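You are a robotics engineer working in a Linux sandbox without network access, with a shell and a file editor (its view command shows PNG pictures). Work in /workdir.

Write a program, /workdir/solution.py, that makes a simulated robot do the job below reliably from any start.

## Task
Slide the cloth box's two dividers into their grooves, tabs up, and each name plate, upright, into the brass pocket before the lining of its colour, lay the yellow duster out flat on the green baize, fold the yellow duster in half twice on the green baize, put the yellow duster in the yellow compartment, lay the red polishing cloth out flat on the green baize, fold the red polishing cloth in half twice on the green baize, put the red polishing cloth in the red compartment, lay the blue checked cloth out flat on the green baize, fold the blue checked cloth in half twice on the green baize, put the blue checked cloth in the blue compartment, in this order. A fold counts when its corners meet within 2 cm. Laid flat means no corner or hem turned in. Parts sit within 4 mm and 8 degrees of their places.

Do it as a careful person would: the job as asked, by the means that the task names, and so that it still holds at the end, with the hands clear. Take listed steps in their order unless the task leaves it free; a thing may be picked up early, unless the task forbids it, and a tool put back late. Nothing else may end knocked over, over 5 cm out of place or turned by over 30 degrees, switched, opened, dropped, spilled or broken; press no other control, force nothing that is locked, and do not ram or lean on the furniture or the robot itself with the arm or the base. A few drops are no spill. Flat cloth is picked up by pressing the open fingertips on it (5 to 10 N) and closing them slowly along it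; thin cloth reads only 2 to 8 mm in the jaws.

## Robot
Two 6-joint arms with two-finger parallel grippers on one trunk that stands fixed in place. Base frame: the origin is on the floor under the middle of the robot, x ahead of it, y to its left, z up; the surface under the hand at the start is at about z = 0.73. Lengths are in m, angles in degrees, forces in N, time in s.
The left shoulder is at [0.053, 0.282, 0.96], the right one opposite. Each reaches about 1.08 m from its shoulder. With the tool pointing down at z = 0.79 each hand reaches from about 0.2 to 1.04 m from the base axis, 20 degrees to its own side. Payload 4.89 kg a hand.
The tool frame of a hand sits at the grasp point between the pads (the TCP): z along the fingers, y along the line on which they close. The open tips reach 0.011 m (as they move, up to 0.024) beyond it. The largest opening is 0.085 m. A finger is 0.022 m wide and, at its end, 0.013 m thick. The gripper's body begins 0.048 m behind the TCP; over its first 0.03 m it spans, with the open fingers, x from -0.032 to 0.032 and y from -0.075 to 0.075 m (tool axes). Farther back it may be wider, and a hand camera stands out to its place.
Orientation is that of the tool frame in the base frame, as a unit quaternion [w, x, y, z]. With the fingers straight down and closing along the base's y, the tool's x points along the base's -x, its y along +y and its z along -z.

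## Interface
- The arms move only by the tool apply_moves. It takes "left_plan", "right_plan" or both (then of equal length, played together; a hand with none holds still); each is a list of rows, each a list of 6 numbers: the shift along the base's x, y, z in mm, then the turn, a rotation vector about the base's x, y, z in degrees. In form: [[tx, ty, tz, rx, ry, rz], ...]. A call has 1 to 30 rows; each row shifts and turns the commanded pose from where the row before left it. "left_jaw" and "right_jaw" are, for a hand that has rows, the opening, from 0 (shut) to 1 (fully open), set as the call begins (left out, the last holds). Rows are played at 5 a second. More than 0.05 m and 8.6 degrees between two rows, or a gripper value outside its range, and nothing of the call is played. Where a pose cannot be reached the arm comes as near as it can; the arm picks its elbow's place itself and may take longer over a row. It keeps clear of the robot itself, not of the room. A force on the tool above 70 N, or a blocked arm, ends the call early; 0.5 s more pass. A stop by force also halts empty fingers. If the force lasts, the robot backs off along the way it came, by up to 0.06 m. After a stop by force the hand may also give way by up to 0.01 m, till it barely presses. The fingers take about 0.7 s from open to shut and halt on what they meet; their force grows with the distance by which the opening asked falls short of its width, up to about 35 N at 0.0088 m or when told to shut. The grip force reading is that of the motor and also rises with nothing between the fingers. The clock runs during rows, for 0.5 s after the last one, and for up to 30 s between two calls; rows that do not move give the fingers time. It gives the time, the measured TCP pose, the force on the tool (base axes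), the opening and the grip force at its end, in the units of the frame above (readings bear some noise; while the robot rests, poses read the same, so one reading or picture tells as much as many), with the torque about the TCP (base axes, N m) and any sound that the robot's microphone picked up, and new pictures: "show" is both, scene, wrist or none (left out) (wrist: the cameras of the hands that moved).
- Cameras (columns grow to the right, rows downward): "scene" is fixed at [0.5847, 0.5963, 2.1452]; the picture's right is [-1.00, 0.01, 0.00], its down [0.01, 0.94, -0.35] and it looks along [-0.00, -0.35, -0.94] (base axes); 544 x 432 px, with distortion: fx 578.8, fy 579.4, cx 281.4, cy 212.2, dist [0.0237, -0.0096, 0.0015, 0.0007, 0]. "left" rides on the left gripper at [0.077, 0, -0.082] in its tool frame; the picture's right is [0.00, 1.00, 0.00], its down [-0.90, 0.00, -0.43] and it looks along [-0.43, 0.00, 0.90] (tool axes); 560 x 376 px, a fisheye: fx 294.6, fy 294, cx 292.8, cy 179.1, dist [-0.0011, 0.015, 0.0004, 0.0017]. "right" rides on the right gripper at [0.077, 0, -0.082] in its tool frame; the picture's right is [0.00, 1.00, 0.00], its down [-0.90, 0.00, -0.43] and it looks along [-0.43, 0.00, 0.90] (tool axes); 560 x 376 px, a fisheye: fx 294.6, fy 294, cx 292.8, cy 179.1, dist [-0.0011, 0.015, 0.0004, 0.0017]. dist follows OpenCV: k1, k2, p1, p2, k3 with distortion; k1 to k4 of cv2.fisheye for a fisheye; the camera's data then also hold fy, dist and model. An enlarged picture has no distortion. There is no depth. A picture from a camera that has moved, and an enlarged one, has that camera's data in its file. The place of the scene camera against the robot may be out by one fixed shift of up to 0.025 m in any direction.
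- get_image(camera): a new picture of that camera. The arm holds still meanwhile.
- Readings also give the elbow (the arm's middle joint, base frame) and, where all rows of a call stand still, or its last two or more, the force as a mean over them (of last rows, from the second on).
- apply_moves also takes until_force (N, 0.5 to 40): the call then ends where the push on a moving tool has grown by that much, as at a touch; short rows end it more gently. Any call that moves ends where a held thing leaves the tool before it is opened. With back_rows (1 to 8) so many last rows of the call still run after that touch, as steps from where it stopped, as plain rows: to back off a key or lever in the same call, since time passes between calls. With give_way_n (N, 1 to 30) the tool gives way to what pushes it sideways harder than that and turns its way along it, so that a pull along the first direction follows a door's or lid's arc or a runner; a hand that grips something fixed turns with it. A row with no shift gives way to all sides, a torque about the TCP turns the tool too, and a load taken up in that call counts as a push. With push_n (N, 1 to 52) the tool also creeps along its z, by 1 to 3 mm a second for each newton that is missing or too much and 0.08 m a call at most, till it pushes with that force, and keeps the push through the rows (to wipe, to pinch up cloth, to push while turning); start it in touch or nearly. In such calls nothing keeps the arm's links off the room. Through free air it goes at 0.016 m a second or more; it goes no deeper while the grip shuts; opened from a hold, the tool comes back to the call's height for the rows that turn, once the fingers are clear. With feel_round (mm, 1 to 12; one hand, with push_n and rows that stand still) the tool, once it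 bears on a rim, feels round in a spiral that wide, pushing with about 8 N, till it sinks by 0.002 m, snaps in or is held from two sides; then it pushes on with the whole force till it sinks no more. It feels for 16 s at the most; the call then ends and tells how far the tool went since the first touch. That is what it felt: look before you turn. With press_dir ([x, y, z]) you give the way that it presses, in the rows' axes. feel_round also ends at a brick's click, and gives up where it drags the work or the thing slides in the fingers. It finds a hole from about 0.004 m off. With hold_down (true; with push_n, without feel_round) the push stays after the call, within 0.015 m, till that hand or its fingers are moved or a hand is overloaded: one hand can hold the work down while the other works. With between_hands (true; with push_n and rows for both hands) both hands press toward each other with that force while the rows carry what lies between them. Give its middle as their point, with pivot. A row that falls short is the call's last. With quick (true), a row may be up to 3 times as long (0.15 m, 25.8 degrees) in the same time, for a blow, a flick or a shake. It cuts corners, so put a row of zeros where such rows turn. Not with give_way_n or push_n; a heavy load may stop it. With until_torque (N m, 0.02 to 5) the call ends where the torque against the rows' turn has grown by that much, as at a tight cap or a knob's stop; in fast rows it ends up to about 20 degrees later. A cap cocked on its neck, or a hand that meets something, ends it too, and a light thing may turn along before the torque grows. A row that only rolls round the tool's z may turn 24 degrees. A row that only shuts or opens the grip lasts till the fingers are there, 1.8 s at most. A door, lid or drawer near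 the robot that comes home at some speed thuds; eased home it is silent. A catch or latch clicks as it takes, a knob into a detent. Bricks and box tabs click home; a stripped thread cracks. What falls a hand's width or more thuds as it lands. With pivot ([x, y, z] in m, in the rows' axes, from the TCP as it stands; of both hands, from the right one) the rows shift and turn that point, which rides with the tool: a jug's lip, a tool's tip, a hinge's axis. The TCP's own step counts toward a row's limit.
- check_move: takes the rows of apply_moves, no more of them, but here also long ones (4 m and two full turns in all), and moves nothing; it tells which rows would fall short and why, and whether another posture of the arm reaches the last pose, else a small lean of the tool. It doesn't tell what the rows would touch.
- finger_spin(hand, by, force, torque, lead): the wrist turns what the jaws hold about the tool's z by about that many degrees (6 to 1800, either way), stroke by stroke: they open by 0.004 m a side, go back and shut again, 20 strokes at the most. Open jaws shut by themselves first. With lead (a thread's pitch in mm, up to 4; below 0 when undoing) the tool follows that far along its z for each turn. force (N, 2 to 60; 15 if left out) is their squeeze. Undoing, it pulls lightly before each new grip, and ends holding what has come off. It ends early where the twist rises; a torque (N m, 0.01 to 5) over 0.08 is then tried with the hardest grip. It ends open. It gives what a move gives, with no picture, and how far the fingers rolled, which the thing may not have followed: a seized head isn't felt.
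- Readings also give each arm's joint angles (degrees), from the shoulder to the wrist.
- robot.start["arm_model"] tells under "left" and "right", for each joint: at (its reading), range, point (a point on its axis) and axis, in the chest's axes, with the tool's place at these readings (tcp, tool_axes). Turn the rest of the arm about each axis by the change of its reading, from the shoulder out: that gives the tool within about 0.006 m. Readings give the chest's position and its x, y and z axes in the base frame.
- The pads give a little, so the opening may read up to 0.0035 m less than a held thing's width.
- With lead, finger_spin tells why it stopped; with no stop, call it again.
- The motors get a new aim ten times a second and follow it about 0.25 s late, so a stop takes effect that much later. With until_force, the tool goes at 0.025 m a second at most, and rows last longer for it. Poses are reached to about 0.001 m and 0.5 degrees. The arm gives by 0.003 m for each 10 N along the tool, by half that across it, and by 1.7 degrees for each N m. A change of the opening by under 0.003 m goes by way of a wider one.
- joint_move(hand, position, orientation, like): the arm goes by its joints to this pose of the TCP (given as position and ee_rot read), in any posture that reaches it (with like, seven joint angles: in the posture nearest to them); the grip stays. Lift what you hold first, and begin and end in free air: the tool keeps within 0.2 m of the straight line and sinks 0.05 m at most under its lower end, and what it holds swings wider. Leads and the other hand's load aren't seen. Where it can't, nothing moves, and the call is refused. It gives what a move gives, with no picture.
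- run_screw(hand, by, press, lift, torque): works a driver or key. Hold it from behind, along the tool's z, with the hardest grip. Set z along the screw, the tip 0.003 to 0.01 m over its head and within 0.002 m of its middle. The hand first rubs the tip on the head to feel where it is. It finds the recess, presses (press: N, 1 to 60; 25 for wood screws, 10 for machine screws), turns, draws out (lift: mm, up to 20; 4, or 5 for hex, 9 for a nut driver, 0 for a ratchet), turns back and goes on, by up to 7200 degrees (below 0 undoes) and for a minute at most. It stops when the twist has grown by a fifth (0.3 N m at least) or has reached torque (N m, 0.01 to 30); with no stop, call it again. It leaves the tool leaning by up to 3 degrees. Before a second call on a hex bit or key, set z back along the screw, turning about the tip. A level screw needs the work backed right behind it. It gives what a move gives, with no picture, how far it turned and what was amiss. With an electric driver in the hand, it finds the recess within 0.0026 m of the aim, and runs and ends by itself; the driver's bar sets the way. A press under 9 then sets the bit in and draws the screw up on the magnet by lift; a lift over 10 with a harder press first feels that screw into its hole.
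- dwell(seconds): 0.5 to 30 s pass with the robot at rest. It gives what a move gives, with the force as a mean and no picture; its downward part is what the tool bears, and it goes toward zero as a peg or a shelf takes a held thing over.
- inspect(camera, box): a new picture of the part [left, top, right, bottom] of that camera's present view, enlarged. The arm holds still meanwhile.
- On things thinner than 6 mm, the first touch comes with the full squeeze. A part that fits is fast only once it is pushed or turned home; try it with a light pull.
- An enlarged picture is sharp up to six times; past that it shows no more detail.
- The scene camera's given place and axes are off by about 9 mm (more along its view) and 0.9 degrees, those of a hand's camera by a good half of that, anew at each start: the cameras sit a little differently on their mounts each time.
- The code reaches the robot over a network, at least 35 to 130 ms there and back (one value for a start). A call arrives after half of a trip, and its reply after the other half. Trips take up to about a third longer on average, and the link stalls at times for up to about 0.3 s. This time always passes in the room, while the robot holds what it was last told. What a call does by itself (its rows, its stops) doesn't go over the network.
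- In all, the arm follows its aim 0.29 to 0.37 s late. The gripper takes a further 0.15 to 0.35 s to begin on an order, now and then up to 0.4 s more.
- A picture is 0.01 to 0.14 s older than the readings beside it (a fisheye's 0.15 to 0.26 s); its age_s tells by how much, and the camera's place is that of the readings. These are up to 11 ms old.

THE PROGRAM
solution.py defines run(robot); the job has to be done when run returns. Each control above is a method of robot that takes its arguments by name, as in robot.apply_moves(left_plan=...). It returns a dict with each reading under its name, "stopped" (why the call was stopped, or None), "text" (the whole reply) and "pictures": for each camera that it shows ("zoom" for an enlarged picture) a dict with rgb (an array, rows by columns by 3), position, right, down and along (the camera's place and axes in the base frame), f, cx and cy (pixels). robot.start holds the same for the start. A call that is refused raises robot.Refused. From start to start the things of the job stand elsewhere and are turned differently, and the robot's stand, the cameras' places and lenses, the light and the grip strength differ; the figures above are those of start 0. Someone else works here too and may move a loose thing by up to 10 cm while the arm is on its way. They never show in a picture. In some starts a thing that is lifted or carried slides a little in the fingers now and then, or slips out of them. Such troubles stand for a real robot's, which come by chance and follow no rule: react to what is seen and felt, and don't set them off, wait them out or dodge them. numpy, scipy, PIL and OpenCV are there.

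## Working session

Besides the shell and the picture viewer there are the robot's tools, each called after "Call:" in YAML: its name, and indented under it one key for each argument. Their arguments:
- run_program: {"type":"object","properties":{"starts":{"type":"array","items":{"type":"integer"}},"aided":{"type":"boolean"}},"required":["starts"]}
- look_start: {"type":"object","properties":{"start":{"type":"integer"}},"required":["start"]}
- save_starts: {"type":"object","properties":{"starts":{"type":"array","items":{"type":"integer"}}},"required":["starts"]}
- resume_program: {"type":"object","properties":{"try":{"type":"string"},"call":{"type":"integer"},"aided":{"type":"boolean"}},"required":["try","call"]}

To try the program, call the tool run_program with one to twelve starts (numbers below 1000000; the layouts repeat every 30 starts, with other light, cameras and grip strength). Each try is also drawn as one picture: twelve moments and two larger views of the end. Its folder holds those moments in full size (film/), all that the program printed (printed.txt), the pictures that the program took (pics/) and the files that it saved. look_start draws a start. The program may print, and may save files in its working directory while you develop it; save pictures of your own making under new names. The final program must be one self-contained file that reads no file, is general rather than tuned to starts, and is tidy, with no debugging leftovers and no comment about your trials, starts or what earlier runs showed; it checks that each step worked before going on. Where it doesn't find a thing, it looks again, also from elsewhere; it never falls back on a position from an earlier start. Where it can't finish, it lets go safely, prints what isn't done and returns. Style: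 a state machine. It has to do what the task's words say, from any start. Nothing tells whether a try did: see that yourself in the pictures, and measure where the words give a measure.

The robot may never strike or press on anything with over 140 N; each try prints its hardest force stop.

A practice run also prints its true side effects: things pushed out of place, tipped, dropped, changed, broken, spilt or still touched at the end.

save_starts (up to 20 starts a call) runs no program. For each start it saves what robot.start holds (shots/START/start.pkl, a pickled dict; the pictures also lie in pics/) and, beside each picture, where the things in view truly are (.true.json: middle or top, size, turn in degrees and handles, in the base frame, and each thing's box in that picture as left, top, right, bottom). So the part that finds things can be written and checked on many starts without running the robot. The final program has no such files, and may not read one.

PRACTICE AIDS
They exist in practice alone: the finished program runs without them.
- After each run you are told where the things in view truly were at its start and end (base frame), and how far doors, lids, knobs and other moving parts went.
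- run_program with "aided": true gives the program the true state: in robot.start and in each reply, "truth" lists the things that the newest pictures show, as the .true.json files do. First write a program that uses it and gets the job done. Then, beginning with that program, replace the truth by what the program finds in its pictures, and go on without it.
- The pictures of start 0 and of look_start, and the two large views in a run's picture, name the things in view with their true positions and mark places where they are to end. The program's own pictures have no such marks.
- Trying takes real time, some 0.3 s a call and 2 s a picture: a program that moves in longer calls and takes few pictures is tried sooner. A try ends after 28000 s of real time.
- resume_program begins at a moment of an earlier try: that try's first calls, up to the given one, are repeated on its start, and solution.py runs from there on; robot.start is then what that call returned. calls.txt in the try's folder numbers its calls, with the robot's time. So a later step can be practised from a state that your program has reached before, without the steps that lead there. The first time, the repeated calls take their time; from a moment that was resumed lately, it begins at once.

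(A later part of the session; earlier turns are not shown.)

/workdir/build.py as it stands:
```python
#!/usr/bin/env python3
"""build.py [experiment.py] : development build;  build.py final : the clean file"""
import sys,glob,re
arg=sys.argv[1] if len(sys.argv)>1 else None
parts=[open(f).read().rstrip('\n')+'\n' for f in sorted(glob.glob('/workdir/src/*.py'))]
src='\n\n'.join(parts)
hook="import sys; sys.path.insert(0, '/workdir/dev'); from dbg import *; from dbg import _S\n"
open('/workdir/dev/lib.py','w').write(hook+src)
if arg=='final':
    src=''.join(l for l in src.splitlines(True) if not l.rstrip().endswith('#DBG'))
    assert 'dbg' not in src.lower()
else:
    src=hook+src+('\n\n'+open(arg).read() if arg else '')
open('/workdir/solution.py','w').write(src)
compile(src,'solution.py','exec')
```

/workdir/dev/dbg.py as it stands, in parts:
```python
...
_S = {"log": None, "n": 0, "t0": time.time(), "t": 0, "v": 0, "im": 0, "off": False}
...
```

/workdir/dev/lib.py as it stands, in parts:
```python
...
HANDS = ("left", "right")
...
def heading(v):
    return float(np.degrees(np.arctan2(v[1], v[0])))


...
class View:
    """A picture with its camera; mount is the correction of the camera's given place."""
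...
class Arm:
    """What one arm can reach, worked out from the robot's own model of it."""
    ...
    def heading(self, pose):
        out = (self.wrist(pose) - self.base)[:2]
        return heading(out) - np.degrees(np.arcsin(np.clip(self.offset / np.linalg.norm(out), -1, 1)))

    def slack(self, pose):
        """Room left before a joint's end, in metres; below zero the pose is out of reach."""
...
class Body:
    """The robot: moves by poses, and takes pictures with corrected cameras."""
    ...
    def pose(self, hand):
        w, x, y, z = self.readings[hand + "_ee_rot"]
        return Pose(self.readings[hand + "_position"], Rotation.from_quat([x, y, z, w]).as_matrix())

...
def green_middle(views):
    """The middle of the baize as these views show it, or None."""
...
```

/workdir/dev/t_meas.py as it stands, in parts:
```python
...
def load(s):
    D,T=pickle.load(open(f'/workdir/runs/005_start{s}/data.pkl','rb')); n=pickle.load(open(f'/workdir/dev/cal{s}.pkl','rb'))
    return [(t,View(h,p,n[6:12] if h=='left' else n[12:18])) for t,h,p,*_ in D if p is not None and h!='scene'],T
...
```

```bash
cd /workdir; cat src/b_robot.py src/c_table.py dev/dbg.py exp/e1.py
```

```text
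# ---------------------------------------------------------------- the arms

WIDEST = 0.085
CAMERA = np.array([0.077, 0.0, -0.082])


def tip_reach(opening):
    """How far the fingertips stand beyond the TCP at this opening."""
    return np.sqrt(0.057 ** 2 - (opening / 2 - 0.005) ** 2) - 0.0325


def swing_and_twist(r):
    """Split tool axes into a lean (rotation vector, degrees) and a yaw before it."""
    axis = np.cross(-UP, r[:, 2])
    lean = unit(axis) * np.degrees(np.arctan2(np.linalg.norm(axis), -r[2, 2]))
    return lean, heading(-(turn(-lean) @ r)[:, 0])


class Arm:
    """What one arm can reach, worked out from the robot's own model of it."""

    def __init__(self, model, chest):
        points = np.array(model["point"]) + chest
        pitch = np.array(model["axis"][1])
        tcp = np.array(model["tcp"]) + chest

        def in_plane(v):
            return np.linalg.norm(v - pitch * (v @ pitch))

        self.base = points[0]
        self.offset = (points[5] - points[0]) @ pitch
        self.span = in_plane(points[3] - points[1]) + in_plane(points[4] - points[3])
        self.crank = in_plane(points[6] - points[5] - np.array(model["axis"][6])
                              * ((points[6] - points[5]) @ model["axis"][6]))
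        self.hand_length = abs((tcp - points[5]) @ model["axis"][6])

    def wrist(self, pose):
        return pose.p - self.hand_length * pose.r[:, 2]

    def heading(self, pose):
        out = (self.wrist(pose) - self.base)[:2]
        return heading(out) - np.degrees(np.arcsin(np.clip(self.offset / np.linalg.norm(out), -1, 1)))

    def slack(self, pose):
        """Room left before a joint's end, in metres; below zero the pose is out of reach."""
        pitch = at(across(toward(self.heading(pose))), 0)
        crank = np.cross(pose.r[:, 2], pitch)
        upright = np.linalg.norm(crank)
        crank = unit(crank)
        length = np.linalg.norm(self.wrist(pose) - self.crank * crank - self.offset * pitch - self.base)
        roll = np.degrees(np.arccos(np.clip(-pose.r[:, 0] @ crank, -1, 1)))
        return min(self.span - 0.012 - length, length - 0.16, (168 - roll) / 500, (upright - 0.4) / 4)

    def yaw(self, pose):
        """The tool's yaw, counted so that equal steps of it do not cross the wrist's stop."""
        ahead = self.heading(pose)
        return ahead + wrap(swing_and_twist(pose.r)[1] - ahead)

    def between(self, a, b, share):
        lean = (1 - share) * swing_and_twist(a.r)[0] + share * swing_and_twist(b.r)[0]
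        yaw = (1 - share) * self.yaw(a) + share * self.yaw(b)
        return Pose(a.p + share * (b.p - a.p), turn(lean) @ pointing(yaw))


class Body:
    """The robot: moves by poses, and takes pictures with corrected cameras."""

    def __init__(self, robot):
        self.robot = robot
        self.readings = robot.start
        chest = np.array(robot.start["chest position"])
        self.arms = {hand: Arm(robot.start["arm_model"][hand], chest) for hand in HANDS}
        self.mounts = {camera: np.zeros(6) for camera in HANDS + ("scene",)}

    def pose(self, hand):
        w, x, y, z = self.readings[hand + "_ee_rot"]
        return Pose(self.readings[hand + "_position"], Rotation.from_quat([x, y, z, w]).as_matrix())

    def opening(self, hand):
        return self.readings[hand + "_opening"]

    def force(self, hand):
        return np.array(self.readings.get(hand + "_mean force", self.readings[hand + "_contact_force"]))

    def reaches(self, hand, pose):
        return self.arms[hand].slack(pose) > 0

    def outward(self, hand, point):
        return heading(np.asarray(point)[:2] - self.arms[hand].base[:2])

    def play(self, rows, jaws=None, **options):
        """Play rows for one hand or both; tells whether they ran to their end."""
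        count = max(len(r) for r in rows.values())
        rows = {hand: list(r) + [np.zeros(6)] * (count - len(r)) for hand, r in rows.items()}
        orders = {hand + "_jaw": float(np.clip(width / WIDEST, 0, 1)) for hand, width in (jaws or {}).items()}
        for first in range(0, count, 30):
            plans = {hand + "_plan": [[float(v) for v in row] for row in r[first:first + 30]]
                     for hand, r in rows.items()}
            self.readings = self.robot.apply_moves(**plans, **orders, **options)
            orders = {}
            dbg_call(self, plans, jaws, options)  #DBG
            if self.readings["stopped"]:
                return False
        return True

    def rows_along(self, paths, step, degrees):
        """Rows that lead each hand through its poses, the hands keeping step with each other."""
        rows = {hand: [] for hand in paths}
        last = {hand: self.pose(hand) for hand in paths}
        for goals in zip(*paths.values()):
            goals = dict(zip(paths, goals))
            count = 1
            for hand, goal in goals.items():
                marks = [self.arms[hand].between(last[hand], goal, s) for s in np.linspace(0, 1, 9)]
                angle = 8 * max(np.linalg.norm(turn_between(a.r, b.r)) for a, b in zip(marks, marks[1:]))
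                count = max(count, np.linalg.norm(goal.p - last[hand].p) / step, angle / degrees)
            count = int(np.ceil(count))
            for hand, goal in goals.items():
                marks = [self.arms[hand].between(last[hand], goal, s) for s in np.linspace(0, 1, count + 1)]
                rows[hand] += [np.r_[(b.p - a.p) * 1000, turn_between(a.r, b.r)] for a, b in zip(marks, marks[1:])]
            last = goals
        return rows

    def follow(self, paths, step=0.045, degrees=8.0, jaws=None, rest=0, **options):
        """Lead hands through lists of poses; tells whether no stop came in between."""
        rows = self.rows_along(paths, step, degrees)
        for hand in rows:
            rows[hand] += [np.zeros(6)] * rest
        return self.play(rows, jaws, **options)

    def travel(self, paths, **how):
        """Follow paths through free air, and make sure that the hands arrive."""
        done = self.follow(paths, **how)
        for hand, path in paths.items():
            here = self.pose(hand)
            miss = np.linalg.norm(here.p - path[-1].p), np.linalg.norm(turn_between(here.r, path[-1].r))
            if not done or miss[0] > 0.015 or miss[1] > 5:
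                raise Trouble(f"the {hand} hand did not get where it was sent")

    def hurry(self, paths, **how):
        """Travel briskly, for empty hands well above the table."""
        self.travel(paths, step=0.08, degrees=17.0, quick=True, **how)

    def settle(self, goals):
        """Take out what is left between the hands and their goals."""
        for _ in range(2):
            if all(np.linalg.norm(self.pose(hand).p - goal.p) < 0.0005 and
                   np.linalg.norm(turn_between(self.pose(hand).r, goal.r)) < 0.25 for hand, goal in goals.items()):
                break
            self.follow({hand: [goal] for hand, goal in goals.items()})

    def shift(self, shifts, step=0.045, jaws=None, **options):
        """Shift hands from their commanded places."""
        count = max(1, int(np.ceil(max(np.linalg.norm(s) for s in shifts.values()) / step)))
        return self.play({hand: [np.r_[np.asarray(s) * 1000 / count, 0, 0, 0]] * count
                          for hand, s in shifts.items()}, jaws, **options)

    def stay(self, hands, rows=1, jaw=None, **options):
        jaws = None if jaw is None else {hand: jaw for hand in hands}
        return self.play({hand: [np.zeros(6)] * rows for hand in hands}, jaws, **options)

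    def look(self, camera, box=None):
        if box is None:
            picture = self.robot.get_image(camera=camera)["pictures"][camera]
        else:
            picture = self.robot.inspect(camera=camera, box=[int(v) for v in box])["pictures"]["zoom"]
        dbg_view(camera, picture, self.mounts[camera])  #DBG
        return View(camera, picture, self.mounts[camera])

    def viewpoint(self, hand, target, distance, yaw=0.0, off_axis=15.0, lean=0.0, azimuth=None):
        """A pose from which the hand's camera sees target, off_axis degrees from the fingers' way."""
        sight = turn([0, -off_axis, 0]) @ UP
        away = self.outward(hand, target)
        for more in range(0, 61, 3):
            r = pointing(yaw, lean, yaw if azimuth is None else azimuth)
            r = turn(at(-across(toward(away)), 0) * more) @ r
            pose = Pose(np.asarray(target) - r @ (distance * sight + CAMERA), r)
            if self.reaches(hand, pose):
                return pose
        raise Trouble(f"the {hand} hand cannot get a view of that place")

    def stance(self, hand, point, yaw=0.0, lean=0.0, azimuth=0.0):
        """A pose with the TCP at point, leaned away from the shoulder no more than it takes."""
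        away = at(-across(toward(self.outward(hand, point))), 0)
        for more in range(0, 76, 3):
            pose = Pose(point, turn(away * more) @ pointing(yaw, lean, azimuth))
            if self.reaches(hand, pose):
                return pose
        raise Trouble(f"the {hand} hand cannot reach that place")
# ---------------------------------------------------------------- the table

BAIZE_HALF = (0.1525, 0.175)
TABLE_HALF_WIDTH = 0.52
TABLE_DEPTH = 0.54
NOMINAL_LEVEL = 0.73


def green_middle(views):
    """The middle of the baize as these views show it, or None."""
    plan = Plan((0.1, -1.0), (1.2, 1.0), NOMINAL_LEVEL, 0.004)
    green = sum(coloured(view.colours(plan.points), "green") for view in views) > 0
    rows, columns = np.nonzero(biggest_patch(morph(green, cv2.MORPH_OPEN, 5)))
    if len(rows) * plan.cell ** 2 < 0.04:
        return None
    low = plan.place([np.percentile(columns, 0.5), np.percentile(rows, 0.5)])
    high = plan.place([np.percentile(columns, 99.5), np.percentile(rows, 99.5)])
    if np.any(np.abs(high - low - 2 * np.array(BAIZE_HALF)) > 0.06):
        return None
    return (low + high) / 2


def calibrate(views, middle, level, level_sigma):
    """Fit the baize's place and the hand cameras' mounts to the baize's edges."""
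    def edges(n):
        return [(a, b, between("green", "pale")) for a, b in sides(Pose.flat(*n[:4])(rectangle(*BAIZE_HALF)))]

    def cameras(n, view):
        return view.given.nudged(n[4:10] if view.camera == "left" else n[10:16])

    n, support = fit_edges(views, edges, [*middle[:2], level, 0] + [0] * 12,
                           [0.03, 0.03, level_sigma, 3] + [4, 4, 4, 0.5, 0.5, 0.5] * 2,
                           [0.03, 0.01, 0.003, 0.001], cameras)
    dbg("calibration", n, support)  #DBG
    if np.sort(support)[1] < 60:
        raise Trouble("too little of the baize's edge was seen")
    return Pose.flat(*n[:4]), {"left": n[4:10], "right": n[10:16]}


class Table:
    """Where the baize and the table are, and the places where idle hands wait."""

    def __init__(self, body):
        self.body = body
        self.middle = self.level = self.near = None

    def at(self, x, y, height=0.0):
        """A point given from the middle of the baize."""
        return np.array([self.middle[0] + x, self.middle[1] + y, self.level + height])

    def waiting_pose(self, hand):
        spot = self.at(-0.04, 0.36 * SIDE[hand], 0.25)
        spot[:2] = self.body.arms[hand].base[:2] + unit(spot[:2] - self.body.arms[hand].base[:2]) * np.clip(
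            np.linalg.norm(spot[:2] - self.body.arms[hand].base[:2]), 0.4, 0.75)
        return self.body.stance(hand, spot)

    def send(self, goals, jaws=None, rest=0):
        """Bring empty hands to these poses over the top of things; None sends a hand to wait."""
        body = self.body
        goals = {hand: goal or self.waiting_pose(hand) for hand, goal in goals.items()}
        paths = {}
        for hand, goal in goals.items():
            here = body.pose(hand)
            paths[hand] = [self.raised(hand, here), self.raised(hand, goal), goal]
        keep = [k for k in range(2) if any(
            np.linalg.norm(path[k].p - (path[2] if k else body.pose(hand)).p) > 0.005 for hand, path in paths.items())]
        body.hurry({hand: [path[k] for k in keep + [2]] for hand, path in paths.items()}, jaws=jaws, rest=rest)

    def raised(self, hand, pose):
        return Pose(at(pose.p, max(pose.p[2], self.level + 0.125)), pose.r)

    def find_baize(self):
        body = self.body
        views = [View(camera, picture) for camera, picture in body.robot.start["pictures"].items()]
        middle = green_middle(views)
        for sideways in (0.12, 0.12, -0.2):
            if middle is not None:
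                break
            body.shift({hand: [0, sideways * SIDE[hand], 0] for hand in HANDS})
            views += [body.look(camera) for camera in HANDS + ("scene",)]
            middle = green_middle(views[-3:])
            middle = green_middle(views) if middle is None else middle
        if middle is None:
            raise Trouble("the green baize was not found")
        self.middle, self.level = middle, NOMINAL_LEVEL

    def survey(self):
        """Find the baize, calibrate both hand cameras on it, and feel the table's height."""
        body = self.body
        self.find_baize()
        views = []
        for hand in HANDS:
            goals = {OTHER[hand]: None}
            for yaw, distance, lean in ((70, 0.30, 0), (0, 0.27, 14), (-70, 0.30, 0), (0, 0.37, 0)):
                goals[hand] = body.viewpoint(hand, self.at(0, 0), distance, yaw * SIDE[hand], 17, lean)
                if len(goals) == 2:
                    self.send({OTHER[hand]: None})
                self.send({hand: goals[hand]}, rest=2)
                views.append(body.look(hand))
                goals = {}
        baize, _ = calibrate(views, self.middle, self.level, 0.02)
        self.middle, self.level = baize.p[:2], baize.p[2]
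        hand = "right" if body.reaches("right", Pose(self.at(0, -0.1, 0.1), pointing())) else "left"
        self.level = self.feel_level(hand)
        baize, mounts = calibrate(views, self.middle, self.level, 1e-6)
        self.middle = baize.p[:2]
        body.mounts.update(mounts)
        self.near = self.find_near_edge(views)
        dbg("table", self.middle, self.level, self.near)  #DBG
        return views

    def feel_level(self, hand):
        body = self.body
        spot = Pose(self.at(0, 0.1 * SIDE[hand], 0.125), pointing())
        self.send({OTHER[hand]: None, hand: spot}, jaws={hand: 0.02})
        body.travel({hand: [Pose(at(spot.p, self.level + tip_reach(0.02) + 0.012), spot.r)]}, step=0.03)
        if body.shift({hand: -0.024 * UP}, step=0.003, until_force=3):
            raise Trouble("the table was not felt where it was seen")
        body.stay([hand], 3)
        level = body.pose(hand).p[2] - tip_reach(0.02)
        dbg("touch", level, body.force(hand))  #DBG
        body.shift({hand: 0.1 * UP}, jaws={hand: WIDEST})
        return level

    def find_near_edge(self, views):
        def edges(n):
            return [(at((n[0], self.middle[1] + 0.17), self.level), at((n[0], self.middle[1] - 0.17), self.level),
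                     lambda a, b: coloured(a, "pale") & (a.sum(-1) > 1.1 * b.sum(-1)))]

        guess = self.middle[0] - BAIZE_HALF[0] - 0.017
        n, _ = fit_edges(views, edges, [guess], [0.01], [0.008, 0.002])
        return n[0]
import os, pickle, sys, time, re
import numpy as np, cv2
np.set_printoptions(precision=4, suppress=True, linewidth=220)
_S = {"log": None, "n": 0, "t0": time.time(), "t": 0, "v": 0, "im": 0, "off": False}
def dbg(*a):
    if _S["off"]:
        if _S["off"] == "print": print(*a)
        return
    if _S["log"] is None: _S["log"] = open("log.txt", "a")
    print(f"[c{_S['n']} t{_S['t']:.0f} r{time.time()-_S['t0']:.0f}]", *a, file=_S["log"], flush=True)
def dbg_call(body, plans, jaws, options):
    r = body.readings; _S["n"] += 1; _S["t"] = r["t"]
    extra = [l[:170] for l in r["text"].split("\n") if not l.startswith(("left_", "right_", "t:", "chest", "left joints", "right joints", "stops so far"))]
    o = ""
    for k, p in plans.items():
        h = k[:-5]
        o += f" {h[0].upper()}{len(p)} {np.array(r[h+'_position'])} F{r.get(h+'_mean force', r[h+'_contact_force'])} w{r[h+'_opening']*1000:.1f}"
    dbg("  mv", o, options or "", extra or "")
def dbg_view(camera, picture, mount):
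    _S["n"] += 1; _S["v"] += 1
    os.makedirs("views", exist_ok=True)
    p = dict(picture); p["rgb"] = cv2.imencode(".png", p["rgb"])[1]
    pickle.dump((camera, p, mount), open(f"views/{_S['n']:04d}.pkl", "wb"))
    dbg("  look", camera)
def load_view(f):
    camera, p, mount = pickle.load(open(f, "rb")); p["rgb"] = cv2.imdecode(p["rgb"], 1)
    return camera, p, mount
def dbg_image(name, rgb):
    if _S["off"]:
        _S["last"] = rgb; return
    os.makedirs("dbg", exist_ok=True); _S["im"] += 1
    cv2.imwrite(f"dbg/{_S['n']:04d}_{_S['im']:03d}_{name}.jpg", np.ascontiguousarray(np.clip(rgb, 0, 255).astype(np.uint8)[..., ::-1]), [cv2.IMWRITE_JPEG_QUALITY, 92])
def start_number():
    m = re.search(r"start(\d+)", os.getcwd()); return int(m.group(1)) if m else -1
def dbg_save(name, obj):
    pickle.dump(obj, open(name, "wb"))
def run(robot):
    body=Body(robot); table=Table(body)
    a=body.arms['left']; dbg(vars(a))
    table.survey()
    dbg_save(f'/workdir/dev/cal/{start_number()}.pkl',(body.mounts,table.middle,table.level,table.near))
```

```bash
cd /workdir; python3 build.py exp/e1.py; cat > dev/t_arm.py <<'E'
from lib import *
from dbg import _S; _S['off']='print'
import pickle,json,glob
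for s in range(40):
    st=pickle.load(open(f'/workdir/shots/{s}/start.pkl','rb'))
    views=[View(c,p) for c,p in st['pictures'].items()]
    m=green_middle(views)
    tr=[t for f in glob.glob(f'/workdir/shots/{s}/pics/*scene.true.json') for t in (lambda j: j if isinstance(j,list) else j.get('things',j))(json.load(open(f)))]
    b=[t for t in tr if 'baize' in str(t.get('name',''))]
    print(s,m, (np.array(b[0].get('middle',b[0].get('top')))[:2]-m if b and m is not None else None))
st=pickle.load(open(f'/workdir/shots/0/start.pkl','rb'))
for h in HANDS:
    a=Arm(st['arm_model'][h],np.array(st['chest position'])); print(vars(a))
D=pickle.load(open('/workdir/runs/005_start0/data.pkl','rb'))
print(type(D), list(D)[:10] if isinstance(D,dict) else len(D))
E
cd dev; python3 t_arm.py
```

```text
0 [0.608 0.042] [ 0.01  -0.002]
1 [ 0.62  -0.112] [-0.002  0.002]
2 [ 0.564 -0.072] [0.004 0.012]
3 [0.472 0.34 ] [-0.005  0.   ]
4 [0.498 0.1  ] [ 0.019 -0.01 ]
5 [0.518 0.082] [0.    0.008]
6 [ 0.51 -0.07] [0.008 0.01 ]
7 [0.658 0.036] [0.009 0.004]
8 [0.524 0.086] [-0.006  0.004]
9 [0.57  0.044] [-0.003 -0.004]
10 [0.508 0.094] [ 0.01  -0.004]
11 [ 0.486 -0.062] [-0.019  0.002]
12 [ 0.494 -0.054] [ 0.024 -0.006]
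13 [ 0.602 -0.014] [0.016 0.004]
14 [ 0.568 -0.15 ] [-0.   -0.01]
15 [ 0.52  -0.008] [-0.002 -0.002]
16 [ 0.614 -0.014] [0.004 0.004]
17 [ 0.606 -0.11 ] [ 0.012 -0.   ]
18 [ 0.616 -0.004] [ 0.001 -0.006]
19 [ 0.67  -0.052] [-0.002 -0.008]
20 [0.614 0.004] [ 0.004 -0.014]
21 [0.614 0.032] [0.004 0.008]
22 [ 0.53  -0.056] [-0.012 -0.004]
23 [ 0.518 -0.052] [ 0.    -0.008]
24 [ 0.558 -0.01 ] [0.01 0.  ]
25 [0.516 0.032] [0.001 0.008]
26 [ 0.564 -0.252] [ 0.004 -0.008]
27 [ 0.612 -0.012] [0.006 0.002]
28 [ 0.5174 -0.004 ] [-0.0004 -0.006 ]
29 [ 0.53  -0.012] [-0.013  0.002]
30 [0.618 0.042] [ 0.    -0.002]
31 [ 0.612 -0.114] [0.006 0.004]
32 [ 0.5832 -0.064 ] [-0.0152  0.004 ]
33 [0.458 0.344] [ 0.009 -0.004]
34 [0.528 0.094] [-0.011 -0.004]
35 [0.538 0.1  ] [-0.02 -0.01]
36 [ 0.514 -0.054] [ 0.004 -0.006]
37 [0.66  0.036] [0.007 0.004]
38 [0.516 0.082] [0.002 0.008]
39 [0.564 0.054] [ 0.003 -0.014]
{'base': array([0.0599, 0.4199, 0.9599]), 'offset': np.float64(-0.13397991), 'span': np.float64(0.8170488532376674), 'crank': np.float64(0.09998385562051489), 'hand_length': np.float64(0.24203141)}
{'base': array([ 0.0599, -0.4201,  0.9599]), 'offset': np.float64(0.13398574), 'span': np.float64(0.816961430311971), 'crank': np.float64(0.09999684545907588), 'hand_length': np.float64(0.24209999999999998)}
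<class 'tuple'> 2
```

```bash
cd /workdir/dev; cat > t_arm2.py <<'E'
from lib import *
from dbg import _S; _S['off']='print'
import pickle,json,glob
D=pickle.load(open('/workdir/runs/005_start0/data.pkl','rb'))
print([type(d) for d in D], [ (list(d)[:40] if isinstance(d,dict) else len(d)) for d in D])
for s in range(0,40,5):
    st=pickle.load(open(f'/workdir/shots/{s}/start.pkl','rb'))
    class R: start=st
    b=Body(R)
    for h in HANDS:
        print(s,h,st[h+'_joint angles'], round(b.arms[h].heading(b.pose(h)),1), round(b.arms[h].slack(b.pose(h)),3), b.pose(h).p)
E
python3 t_arm2.py
```

```text
[<class 'list'>, <class 'dict'>] [44, ['cloth box', 'divider', 'red name plate', 'yellow name plate', 'blue name plate', 'yellow duster', 'green baize', 'yellow compartment', 'red polishing cloth', 'red compartment', 'blue checked cloth', 'blue compartment', 'plate block', 'slotted block']]
0 left [2.7, 9.7, 0.0, 103.3, 112.9, 90.0, 2.7] -2.7 0.15 [0.5855 0.2609 0.9842]
0 right [2.5, 18.3, 0.0, 84.6, 102.8, 90.0, 2.5] 2.5 0.15 [ 0.6691 -0.2589  1.0343]
5 left [-18.8, 10.0, 0.0, 93.6, 103.6, 90.0, -18.8] 18.8 0.15 [0.6288 0.4719 1.0444]
5 right [15.9, 7.6, 0.0, 94.8, 102.4, 90.0, 15.9] 15.9 0.15 [ 0.5418 -0.1434  1.0547]
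10 left [0.0, 1.7, 0.0, 109.0, 110.8, 90.0, 0.0] 0.0 0.15 [0.5393 0.2862 1.0038]
10 right [14.2, 5.4, 0.0, 94.9, 100.3, 90.0, 14.2] 14.2 0.15 [ 0.5369 -0.161   1.0709]
15 left [3.4, 15.0, 0.0, 86.6, 101.7, 90.0, 3.4] -3.4 0.15 [0.6452 0.2508 1.049 ]
15 right [4.0, 12.5, 0.0, 100.4, 112.9, 90.0, 4.0] 4.0 0.15 [ 0.6023 -0.2479  0.9801]
20 left [1.7, 17.1, 0.0, 90.8, 107.9, 90.0, 1.7] -1.7 0.15 [0.654  0.2689 1.0034]
20 right [-1.2, 4.4, 0.0, 105.0, 109.4, 90.0, -1.2] -1.2 0.15 [ 0.5648 -0.2962  1.0117]
25 left [-2.7, -4.4, 0.0, 103.2, 98.8, 90.0, -2.7] 2.7 0.15 [0.5204 0.3074 1.0815]
25 right [9.7, 9.2, 0.0, 92.6, 101.8, 90.0, 9.7] 9.7 0.15 [ 0.5816 -0.1951  1.0571]
30 left [-5.6, 17.2, 0.0, 93.5, 110.7, 90.0, -5.6] 5.6 0.15 [0.6626 0.3447 0.9855]
30 right [5.5, 13.9, 0.0, 97.8, 111.7, 90.0, 5.5] 5.5 0.15 [ 0.6104 -0.2323  0.9858]
35 left [-8.8, 21.9, 0.0, 88.4, 110.3, 90.0, -8.8] 8.8 0.15 [0.6996 0.3839 0.9762]
35 right [12.9, 14.3, 0.0, 84.2, 98.5, 90.0, 12.9] 12.9 0.15 [ 0.6078 -0.157   1.072 ]
```

Call:
run_program:
  starts: [0,3,19,26]
  aided: true

```text
start 0: the program ran to its end; ended at 31 s after 23 calls; force stops 0; side effects: none; picture: runs/006_start0/film.png
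truly, at the start (base frame, m): cloth box middle [0.885, -0.061, 0.755], turned -91.0 degrees; divider middle [0.816, -0.378, 0.768], turned -88.0 degrees; divider middle [0.818, -0.422, 0.768], turned -88.0 degrees; red name plate middle [0.58, -0.386, 0.766], turned -109.0 degrees; yellow name plate middle [0.625, -0.402, 0.766], turned -109.0 degrees; blue name plate middle [0.535, -0.37, 0.766], turned -109.0 degrees; yellow duster middle [0.57, 0.346, 0.747]; green baize top [0.618, 0.04, 0.73], turned -90.0 degrees; yellow compartment top [0.892, -0.061, 0.736], turned -91.0 degrees; red polishing cloth middle [0.835, 0.399, 0.746]; red compartment top [0.897, 0.115, 0.736], turned -91.0 degrees; blue checked cloth middle [0.592, -0.246, 0.744]; blue compartment top [0.888, -0.237, 0.736], turned -91.0 degrees; plate block middle [0.58, -0.386, 0.74], turned -109.0 degrees; slotted block middle [0.817, -0.4, 0.74], turned -88.0 degrees
truly, at the end (base frame, m): cloth box middle [0.885, -0.061, 0.755], turned -91.0 degrees; divider middle [0.816, -0.378, 0.768], turned -88.0 degrees; divider middle [0.818, -0.422, 0.768], turned -88.0 degrees; red name plate middle [0.58, -0.386, 0.766], turned -109.0 degrees; yellow name plate middle [0.625, -0.402, 0.766], turned -109.0 degrees; blue name plate middle [0.535, -0.37, 0.766], turned -109.0 degrees; yellow duster middle [0.57, 0.346, 0.747]; green baize top [0.618, 0.04, 0.73], turned -90.0 degrees; yellow compartment top [0.892, -0.061, 0.736], turned -91.0 degrees; red polishing cloth middle [0.835, 0.399, 0.746]; red compartment top [0.897, 0.115, 0.736], turned -91.0 degrees; blue checked cloth middle [0.592, -0.246, 0.744]; blue compartment top [0.888, -0.237, 0.736], turned -91.0 degrees; plate block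 middle [0.58, -0.386, 0.74], turned -109.0 degrees; slotted block middle [0.817, -0.4, 0.74], turned -88.0 degrees

start 3: the program ran to its end; ended at 35 s after 23 calls; force stops 0; side effects: none; picture: runs/006_start3/film.png
truly, at the start (base frame, m): cloth box middle [0.737, 0.276, 0.755], turned -90.0 degrees; divider middle [0.615, -0.05, 0.768], turned -96.0 degrees; divider middle [0.611, -0.094, 0.768], turned -96.0 degrees; red name plate middle [0.41, -0.113, 0.766], turned -92.0 degrees; yellow name plate middle [0.458, -0.114, 0.766], turned -92.0 degrees; blue name plate middle [0.362, -0.111, 0.766], turned -92.0 degrees; yellow duster middle [0.438, 0.699, 0.744]; green baize top [0.467, 0.34, 0.73], turned -90.0 degrees; yellow compartment top [0.744, 0.276, 0.736], turned -90.0 degrees; red polishing cloth middle [0.695, 0.666, 0.749]; red compartment top [0.745, 0.452, 0.736], turned -90.0 degrees; blue checked cloth middle [0.478, 0.039, 0.749]; blue compartment top [0.744, 0.1, 0.736], turned -90.0 degrees; slotted block middle [0.613, -0.072, 0.74], turned -96.0 degrees; plate block middle [0.41, -0.113, 0.74], turned -92.0 degrees
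truly, at the end (base frame, m): cloth box middle [0.737, 0.276, 0.755], turned -90.0 degrees; divider middle [0.615, -0.05, 0.768], turned -96.0 degrees; divider middle [0.611, -0.094, 0.768], turned -96.0 degrees; red name plate middle [0.41, -0.113, 0.766], turned -92.0 degrees; yellow name plate middle [0.458, -0.114, 0.766], turned -92.0 degrees; blue name plate middle [0.362, -0.111, 0.766], turned -92.0 degrees; yellow duster middle [0.438, 0.699, 0.744]; green baize top [0.467, 0.34, 0.73], turned -90.0 degrees; yellow compartment top [0.744, 0.276, 0.736], turned -90.0 degrees; red polishing cloth middle [0.695, 0.666, 0.749]; red compartment top [0.745, 0.452, 0.736], turned -90.0 degrees; blue checked cloth middle [0.478, 0.039, 0.749]; blue compartment top [0.744, 0.1, 0.736], turned -90.0 degrees; slotted block middle [0.613, -0.072, 0.74], turned -96.0 degrees; plate block middle [0.41, -0.113, 0.74], turned -92.0 degrees

start 19: the program ran to its end; ended at 30 s after 23 calls; force stops 0; side effects: none; picture: runs/006_start19/film.png
truly, at the start (base frame, m): cloth box middle [0.93, -0.136, 0.755], turned -89.0 degrees; divider middle [0.881, -0.455, 0.768], turned -97.0 degrees; divider middle [0.875, -0.498, 0.768], turned -97.0 degrees; red name plate middle [0.632, -0.492, 0.766], turned -68.0 degrees; yellow name plate middle [0.677, -0.474, 0.766], turned -68.0 degrees; blue name plate middle [0.588, -0.51, 0.766], turned -68.0 degrees; yellow duster middle [0.639, 0.279, 0.748]; green baize top [0.668, -0.06, 0.73], turned -90.0 degrees; yellow compartment top [0.937, -0.136, 0.736], turned -89.0 degrees; red polishing cloth middle [0.909, 0.285, 0.746]; red compartment top [0.934, 0.04, 0.736], turned -89.0 degrees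; blue checked cloth middle [0.696, -0.344, 0.745]; blue compartment top [0.941, -0.312, 0.736], turned -89.0 degrees; plate block middle [0.632, -0.492, 0.74], turned -68.0 degrees; slotted block middle [0.878, -0.476, 0.74], turned -97.0 degrees
truly, at the end (base frame, m): cloth box middle [0.93, -0.136, 0.755], turned -89.0 degrees; divider middle [0.881, -0.455, 0.768], turned -97.0 degrees; divider middle [0.875, -0.498, 0.768], turned -97.0 degrees; red name plate middle [0.632, -0.492, 0.766], turned -68.0 degrees; yellow name plate middle [0.677, -0.474, 0.766], turned -68.0 degrees; blue name plate middle [0.588, -0.51, 0.766], turned -68.0 degrees; yellow duster middle [0.639, 0.279, 0.748]; green baize top [0.668, -0.06, 0.73], turned -90.0 degrees; yellow compartment top [0.937, -0.136, 0.736], turned -89.0 degrees; red polishing cloth middle [0.909, 0.285, 0.746]; red compartment top [0.934, 0.04, 0.736], turned -89.0 degrees; blue checked cloth middle [0.696, -0.344, 0.745]; blue compartment top [0.941, -0.312, 0.736], turned -89.0 degrees; plate block middle [0.632, -0.492, 0.74], turned -68.0 degrees; slotted block middle [0.878, -0.476, 0.74], turned -97.0 degrees

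start 26: the program ran to its end; ended at 32 s after 23 calls; force stops 0; side effects: none; picture: runs/006_start26/film.png
truly, at the start (base frame, m): cloth box middle [0.828, -0.334, 0.755], turned -93.0 degrees; divider middle [0.751, -0.679, 0.768], turned -93.0 degrees; divider middle [0.748, -0.723, 0.768], turned -93.0 degrees; red name plate middle [0.523, -0.661, 0.766], turned -62.0 degrees; yellow name plate middle [0.566, -0.639, 0.766], turned -62.0 degrees; blue name plate middle [0.481, -0.683, 0.766], turned -62.0 degrees; yellow duster middle [0.501, 0.082, 0.745]; green baize top [0.568, -0.26, 0.73], turned -90.0 degrees; yellow compartment top [0.835, -0.334, 0.736], turned -93.0 degrees; red polishing cloth middle [0.797, 0.087, 0.744]; red compartment top [0.844, -0.159, 0.736], turned -93.0 degrees; blue checked cloth middle [0.578, -0.532, 0.748]; blue compartment top [0.826, -0.51, 0.736], turned -93.0 degrees; plate block middle [0.523, -0.661, 0.74], turned -62.0 degrees; slotted block middle [0.75, -0.701, 0.74], turned -93.0 degrees
truly, at the end (base frame, m): cloth box middle [0.828, -0.334, 0.755], turned -93.0 degrees; divider middle [0.751, -0.679, 0.768], turned -93.0 degrees; divider middle [0.748, -0.723, 0.768], turned -93.0 degrees; red name plate middle [0.523, -0.661, 0.766], turned -62.0 degrees; yellow name plate middle [0.566, -0.639, 0.766], turned -62.0 degrees; blue name plate middle [0.481, -0.683, 0.766], turned -62.0 degrees; yellow duster middle [0.501, 0.082, 0.745]; green baize top [0.568, -0.26, 0.73], turned -90.0 degrees; yellow compartment top [0.835, -0.334, 0.736], turned -93.0 degrees; red polishing cloth middle [0.797, 0.087, 0.744]; red compartment top [0.844, -0.159, 0.736], turned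 -93.0 degrees; blue checked cloth middle [0.578, -0.532, 0.748]; blue compartment top [0.826, -0.51, 0.736], turned -93.0 degrees; plate block middle [0.523, -0.661, 0.74], turned -62.0 degrees; slotted block middle [0.75, -0.701, 0.74], turned -93.0 degrees
```

```bash
cd /workdir; for s in 0 3 19 26; do grep -v "  mv\|  look" runs/006_start$s/log.txt | tail -n +2; done; cat runs/006_start0/log.txt | cut -c1-260
```

```text
[c18 t21 r24] calibration [ 0.6176  0.04    0.7304 -0.0589 -2.1559 -1.8417  4.2097 -0.5055 -0.2502  0.0209  0.3538 -3.8912  2.4569 -0.3149  0.0801  0.193 ] [384. 381. 375. 490.]
[c22 t29 r29] touch 0.7300197217336865 [ 0.22 -0.05  0.25]
[c23 t31 r31] calibration [ 0.6176  0.04    0.73   -0.0587 -2.1506 -2.0138  4.5569 -0.505  -0.2508  0.0204  0.3475 -4.0686  2.8006 -0.3151  0.0808  0.194 ] [384. 381. 376. 490.]
[c23 t31 r31] table [0.6176 0.04  ] 0.7300197217336865 0.45105010898006775
[c18 t24 r25] calibration [ 0.4674  0.3405  0.7296  0.0908  4.7082 -3.0659  7.4006  0.7402 -0.0386 -0.0902  0.4638 -0.8187 15.0855  0.3216  0.3507 -0.5209] [385. 357. 370. 532.]
[c22 t33 r31] touch 0.7302197217336864 [ 0.09 -0.12  0.28]
[c23 t35 r34] calibration [ 0.4675  0.3405  0.7302  0.0943  4.6889 -2.7723  6.8501  0.7402 -0.0352 -0.0932  0.4693 -0.5153 14.5373  0.3236  0.3506 -0.5254] [385. 357. 369. 531.]
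[c23 t35 r34] table [0.4675 0.3405] 0.7302197217336864 0.3012079063696292
[c18 t20 r25] calibration [ 0.6675 -0.0595  0.7297  0.1022 -3.2985  0.3736  3.865  -0.1289  0.4591  0.0605 -1.4699 -6.4962  7.603  -0.3275  0.2047 -0.4478] [390. 377. 365. 506.]
[c22 t28 r29] touch 0.7301197217336864 [-0.25  0.01  0.2 ]
[c23 t30 r31] calibration [ 0.6675 -0.0595  0.7301  0.1027 -3.3163  0.567   3.4948 -0.1284  0.4616  0.0611 -1.4642 -6.3026  7.2326 -0.3269  0.2042 -0.4492] [389. 377. 366. 506.]
[c23 t30 r31] table [ 0.6675 -0.0595] 0.7301197217336864 0.501086333761541
[c18 t22 r25] calibration [ 0.5674 -0.2604  0.7282  0.5001 -5.3606  2.1016  2.8736  0.3842  0.0776 -0.3735 -0.7786 -3.6628  0.5045  0.3112  0.4002 -0.0782] [381. 375. 364. 482.]
[c22 t30 r29] touch 0.7301197217336864 [-0.13  0.15  0.06]
[c23 t32 r32] calibration [ 0.5674 -0.2604  0.7301  0.5183 -5.2795  3.0273  1.1092  0.3894  0.0713 -0.3981 -0.7375 -2.7824 -1.2803  0.3072  0.3985 -0.0973] [380. 375. 364. 482.]
[c23 t32 r32] table [ 0.5674 -0.2604] 0.7301197217336864 0.4008998655343747
[c0 t0 r0] {'base': array([0.0599, 0.4199, 0.9599]), 'offset': np.float64(-0.13397991), 'span': np.float64(0.8170488532376674), 'crank': np.float64(0.09998385562051489), 'hand_length': np.float64(0.24203141)}
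[c1 t1 r2]   mv  R2 [ 0.5679 -0.3172  0.9799] F[0.5, -0.7, 0.2] w85.2 {'quick': True} 
[c2 t4 r3]   mv  L7 [0.6044 0.0328 0.935 ] F[0.41, -1.1, -0.09] w85.2 {'quick': True} 
[c3 t4 r4]   look left
[c4 t6 r5]   mv  L7 [0.5635 0.0417 0.9002] F[0.03, 0.41, 0.07] w85.2 {'quick': True} 
[c5 t6 r7]   look left
[c6 t8 r8]   mv  L7 [0.6036 0.0521 0.9352] F[-0.19, 0.48, -0.04] w85.2 {'quick': True} 
[c7 t8 r9]   look left
[c8 t10 r10]   mv  L7 [0.5775 0.0419 1.0015] F[0.02, 0.1, -0.06] w85.2 {'quick': True} 
[c9 t10 r11]   look left
[c10 t12 r12]   mv  L5 [0.5666 0.4017 0.9799] F[-0.5, 0.6, -0.6] w85.2 {'quick': True} 
[c11 t14 r14]   mv  R7 [0.605  0.0534 0.9351] F[0.17, 1.29, 0.28] w85.2 {'quick': True} 
[c12 t14 r15]   look right
[c13 t16 r16]   mv  R7 [0.5628 0.0403 0.9003] F[-0.21, 0.14, -0.08] w85.2 {'quick': True} 
[c14 t16 r17]   look right
[c15 t19 r19]   mv  R7 [0.6049 0.0314 0.9351] F[-0.2, -0.26, 0.05] w85.2 {'quick': True} 
[c16 t19 r20]   look right
[c17 t21 r22]   mv  R7 [0.5765 0.0421 1.0014] F[-0.14, 0.02, -0.02] w85.2 {'quick': True} 
[c18 t21 r23]   look right
[c18 t21 r24] calibration [ 0.6176  0.04    0.7304 -0.0589 -2.1559 -1.8417  4.2097 -0.5055 -0.2502  0.0209  0.3538 -3.8912  2.4569 -0.3149  0.0801  0.193 ] [384. 381. 375. 490.]
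[c19 t24 r26]   mv  L3 [0.5789 0.3998 0.9801] F[-0.2, 0.8, -0.1] w85.2 R3 [ 0.616  -0.0595  0.8561] F[-0.1, -0.4, -0.3] w20.2 {'quick': True} 
[c20 t26 r27]   mv  R3 [ 0.6186 -0.0608  0.766 ] F[-0.7, 0.7, -0.5] w20.2  
[c21 t27 r28]   mv  R8 [ 0.6189 -0.0608  0.7543] F[-0.2, -0.5, 1.1] w20.2 {'until_force': 3} ["stopped in row 6 (right hand): the force on the tool changed by as much as was asked; the commanded pose now lies on the row's line, as far along as the tool got"]
[c22 t29 r29]   mv  R3 [ 0.6188 -0.0608  0.7543] F[0.22, -0.05, 0.25] w20.2  
[c22 t29 r29] touch 0.7300197217336865 [ 0.22 -0.05  0.25]
[c23 t31 r30]   mv  R3 [ 0.6185 -0.0606  0.8543] F[-0.1, 0.1, -0.7] w85.1  
[c23 t31 r31] calibration [ 0.6176  0.04    0.73   -0.0587 -2.1506 -2.0138  4.5569 -0.505  -0.2508  0.0204  0.3475 -4.0686  2.8006 -0.3151  0.0808  0.194 ] [384. 381. 376. 490.]
[c23 t31 r31] table [0.6176 0.04  ] 0.7300197217336865 0.45105010898006775
```

```bash
cd /workdir; ls runs/004_start0 runs/004_start0/pics | head -60; cat mo.py; cat runs/004_start0/calls.txt | head -50
```

```text
runs/004_start0:
calls.txt
film
film.png
pics
printed.txt
solution.py

runs/004_start0/pics:
000_left.json
000_left.png
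000_right.json
000_right.png
000_scene.json
000_scene.png
003_left.json
003_left.png
008_left.json
008_left.png
010_left.json
010_left.png
013_left.json
013_left.png
018_right.json
018_right.png
019_scene.json
019_scene.png
020_left.json
020_left.png
026_right.json
026_right.png
027_zoom.json
027_zoom.png
#!/usr/bin/env python3
"""mo.py out cols scale files..."""
import sys,cv2,numpy as np,os
def montage(ims,cols,out=None,labels=None):
    h=max(i.shape[0] for i in ims); w=max(i.shape[1] for i in ims)
    rows=(len(ims)+cols-1)//cols
    M=np.zeros((rows*h,cols*w,3),np.uint8)
    for k,i in enumerate(ims):
        i=i.copy()
        if labels: cv2.putText(i,labels[k],(3,14),0,0.45,(0,0,0),3); cv2.putText(i,labels[k],(3,14),0,0.45,(255,255,255),1)
        M[k//cols*h:k//cols*h+i.shape[0],k%cols*w:k%cols*w+i.shape[1]]=i
    if out: cv2.imwrite(out,M)
    return M
if __name__=='__main__':
    out,cols,sc=sys.argv[1],int(sys.argv[2]),float(sys.argv[3])
    fs=sys.argv[4:]
    ims=[cv2.resize(cv2.imread(f),None,fx=sc,fy=sc,interpolation=cv2.INTER_AREA if sc<1 else cv2.INTER_CUBIC) for f in fs]
    montage(ims,cols,out,[os.path.basename(f)[:-4] for f in fs])
1 1.2 s apply_moves
2 2.9 s apply_moves
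3 3.0 s get_image
4 3.9 s apply_moves
5 5.3 s apply_moves
6 6.8 s apply_moves
7 6.9 s get_image
8 9.6 s apply_moves
9 9.7 s get_image
10 11.0 s apply_moves
11 11.1 s get_image
12 13.4 s apply_moves
13 16.0 s apply_moves
14 19.5 s apply_moves
15 19.6 s get_image
16 19.6 s get_image
17 19.7 s get_image
18 21.2 s apply_moves
19 24.2 s apply_moves
20 26.3 s apply_moves
21 28.1 s apply_moves
22 28.1 s get_image
23 28.2 s inspect
```

```bash
cd /workdir; python3 mo.py v/a.png 3 1 runs/004_start0/pics/{003_left,026_right,027_zoom}.png runs/004_start1/pics/027_zoom.png runs/004_start2/pics/027_zoom.png runs/006_start0/pics/$(ls runs/006_start0/pics | grep right.png | tail -1)
```

```text
(no output)
```

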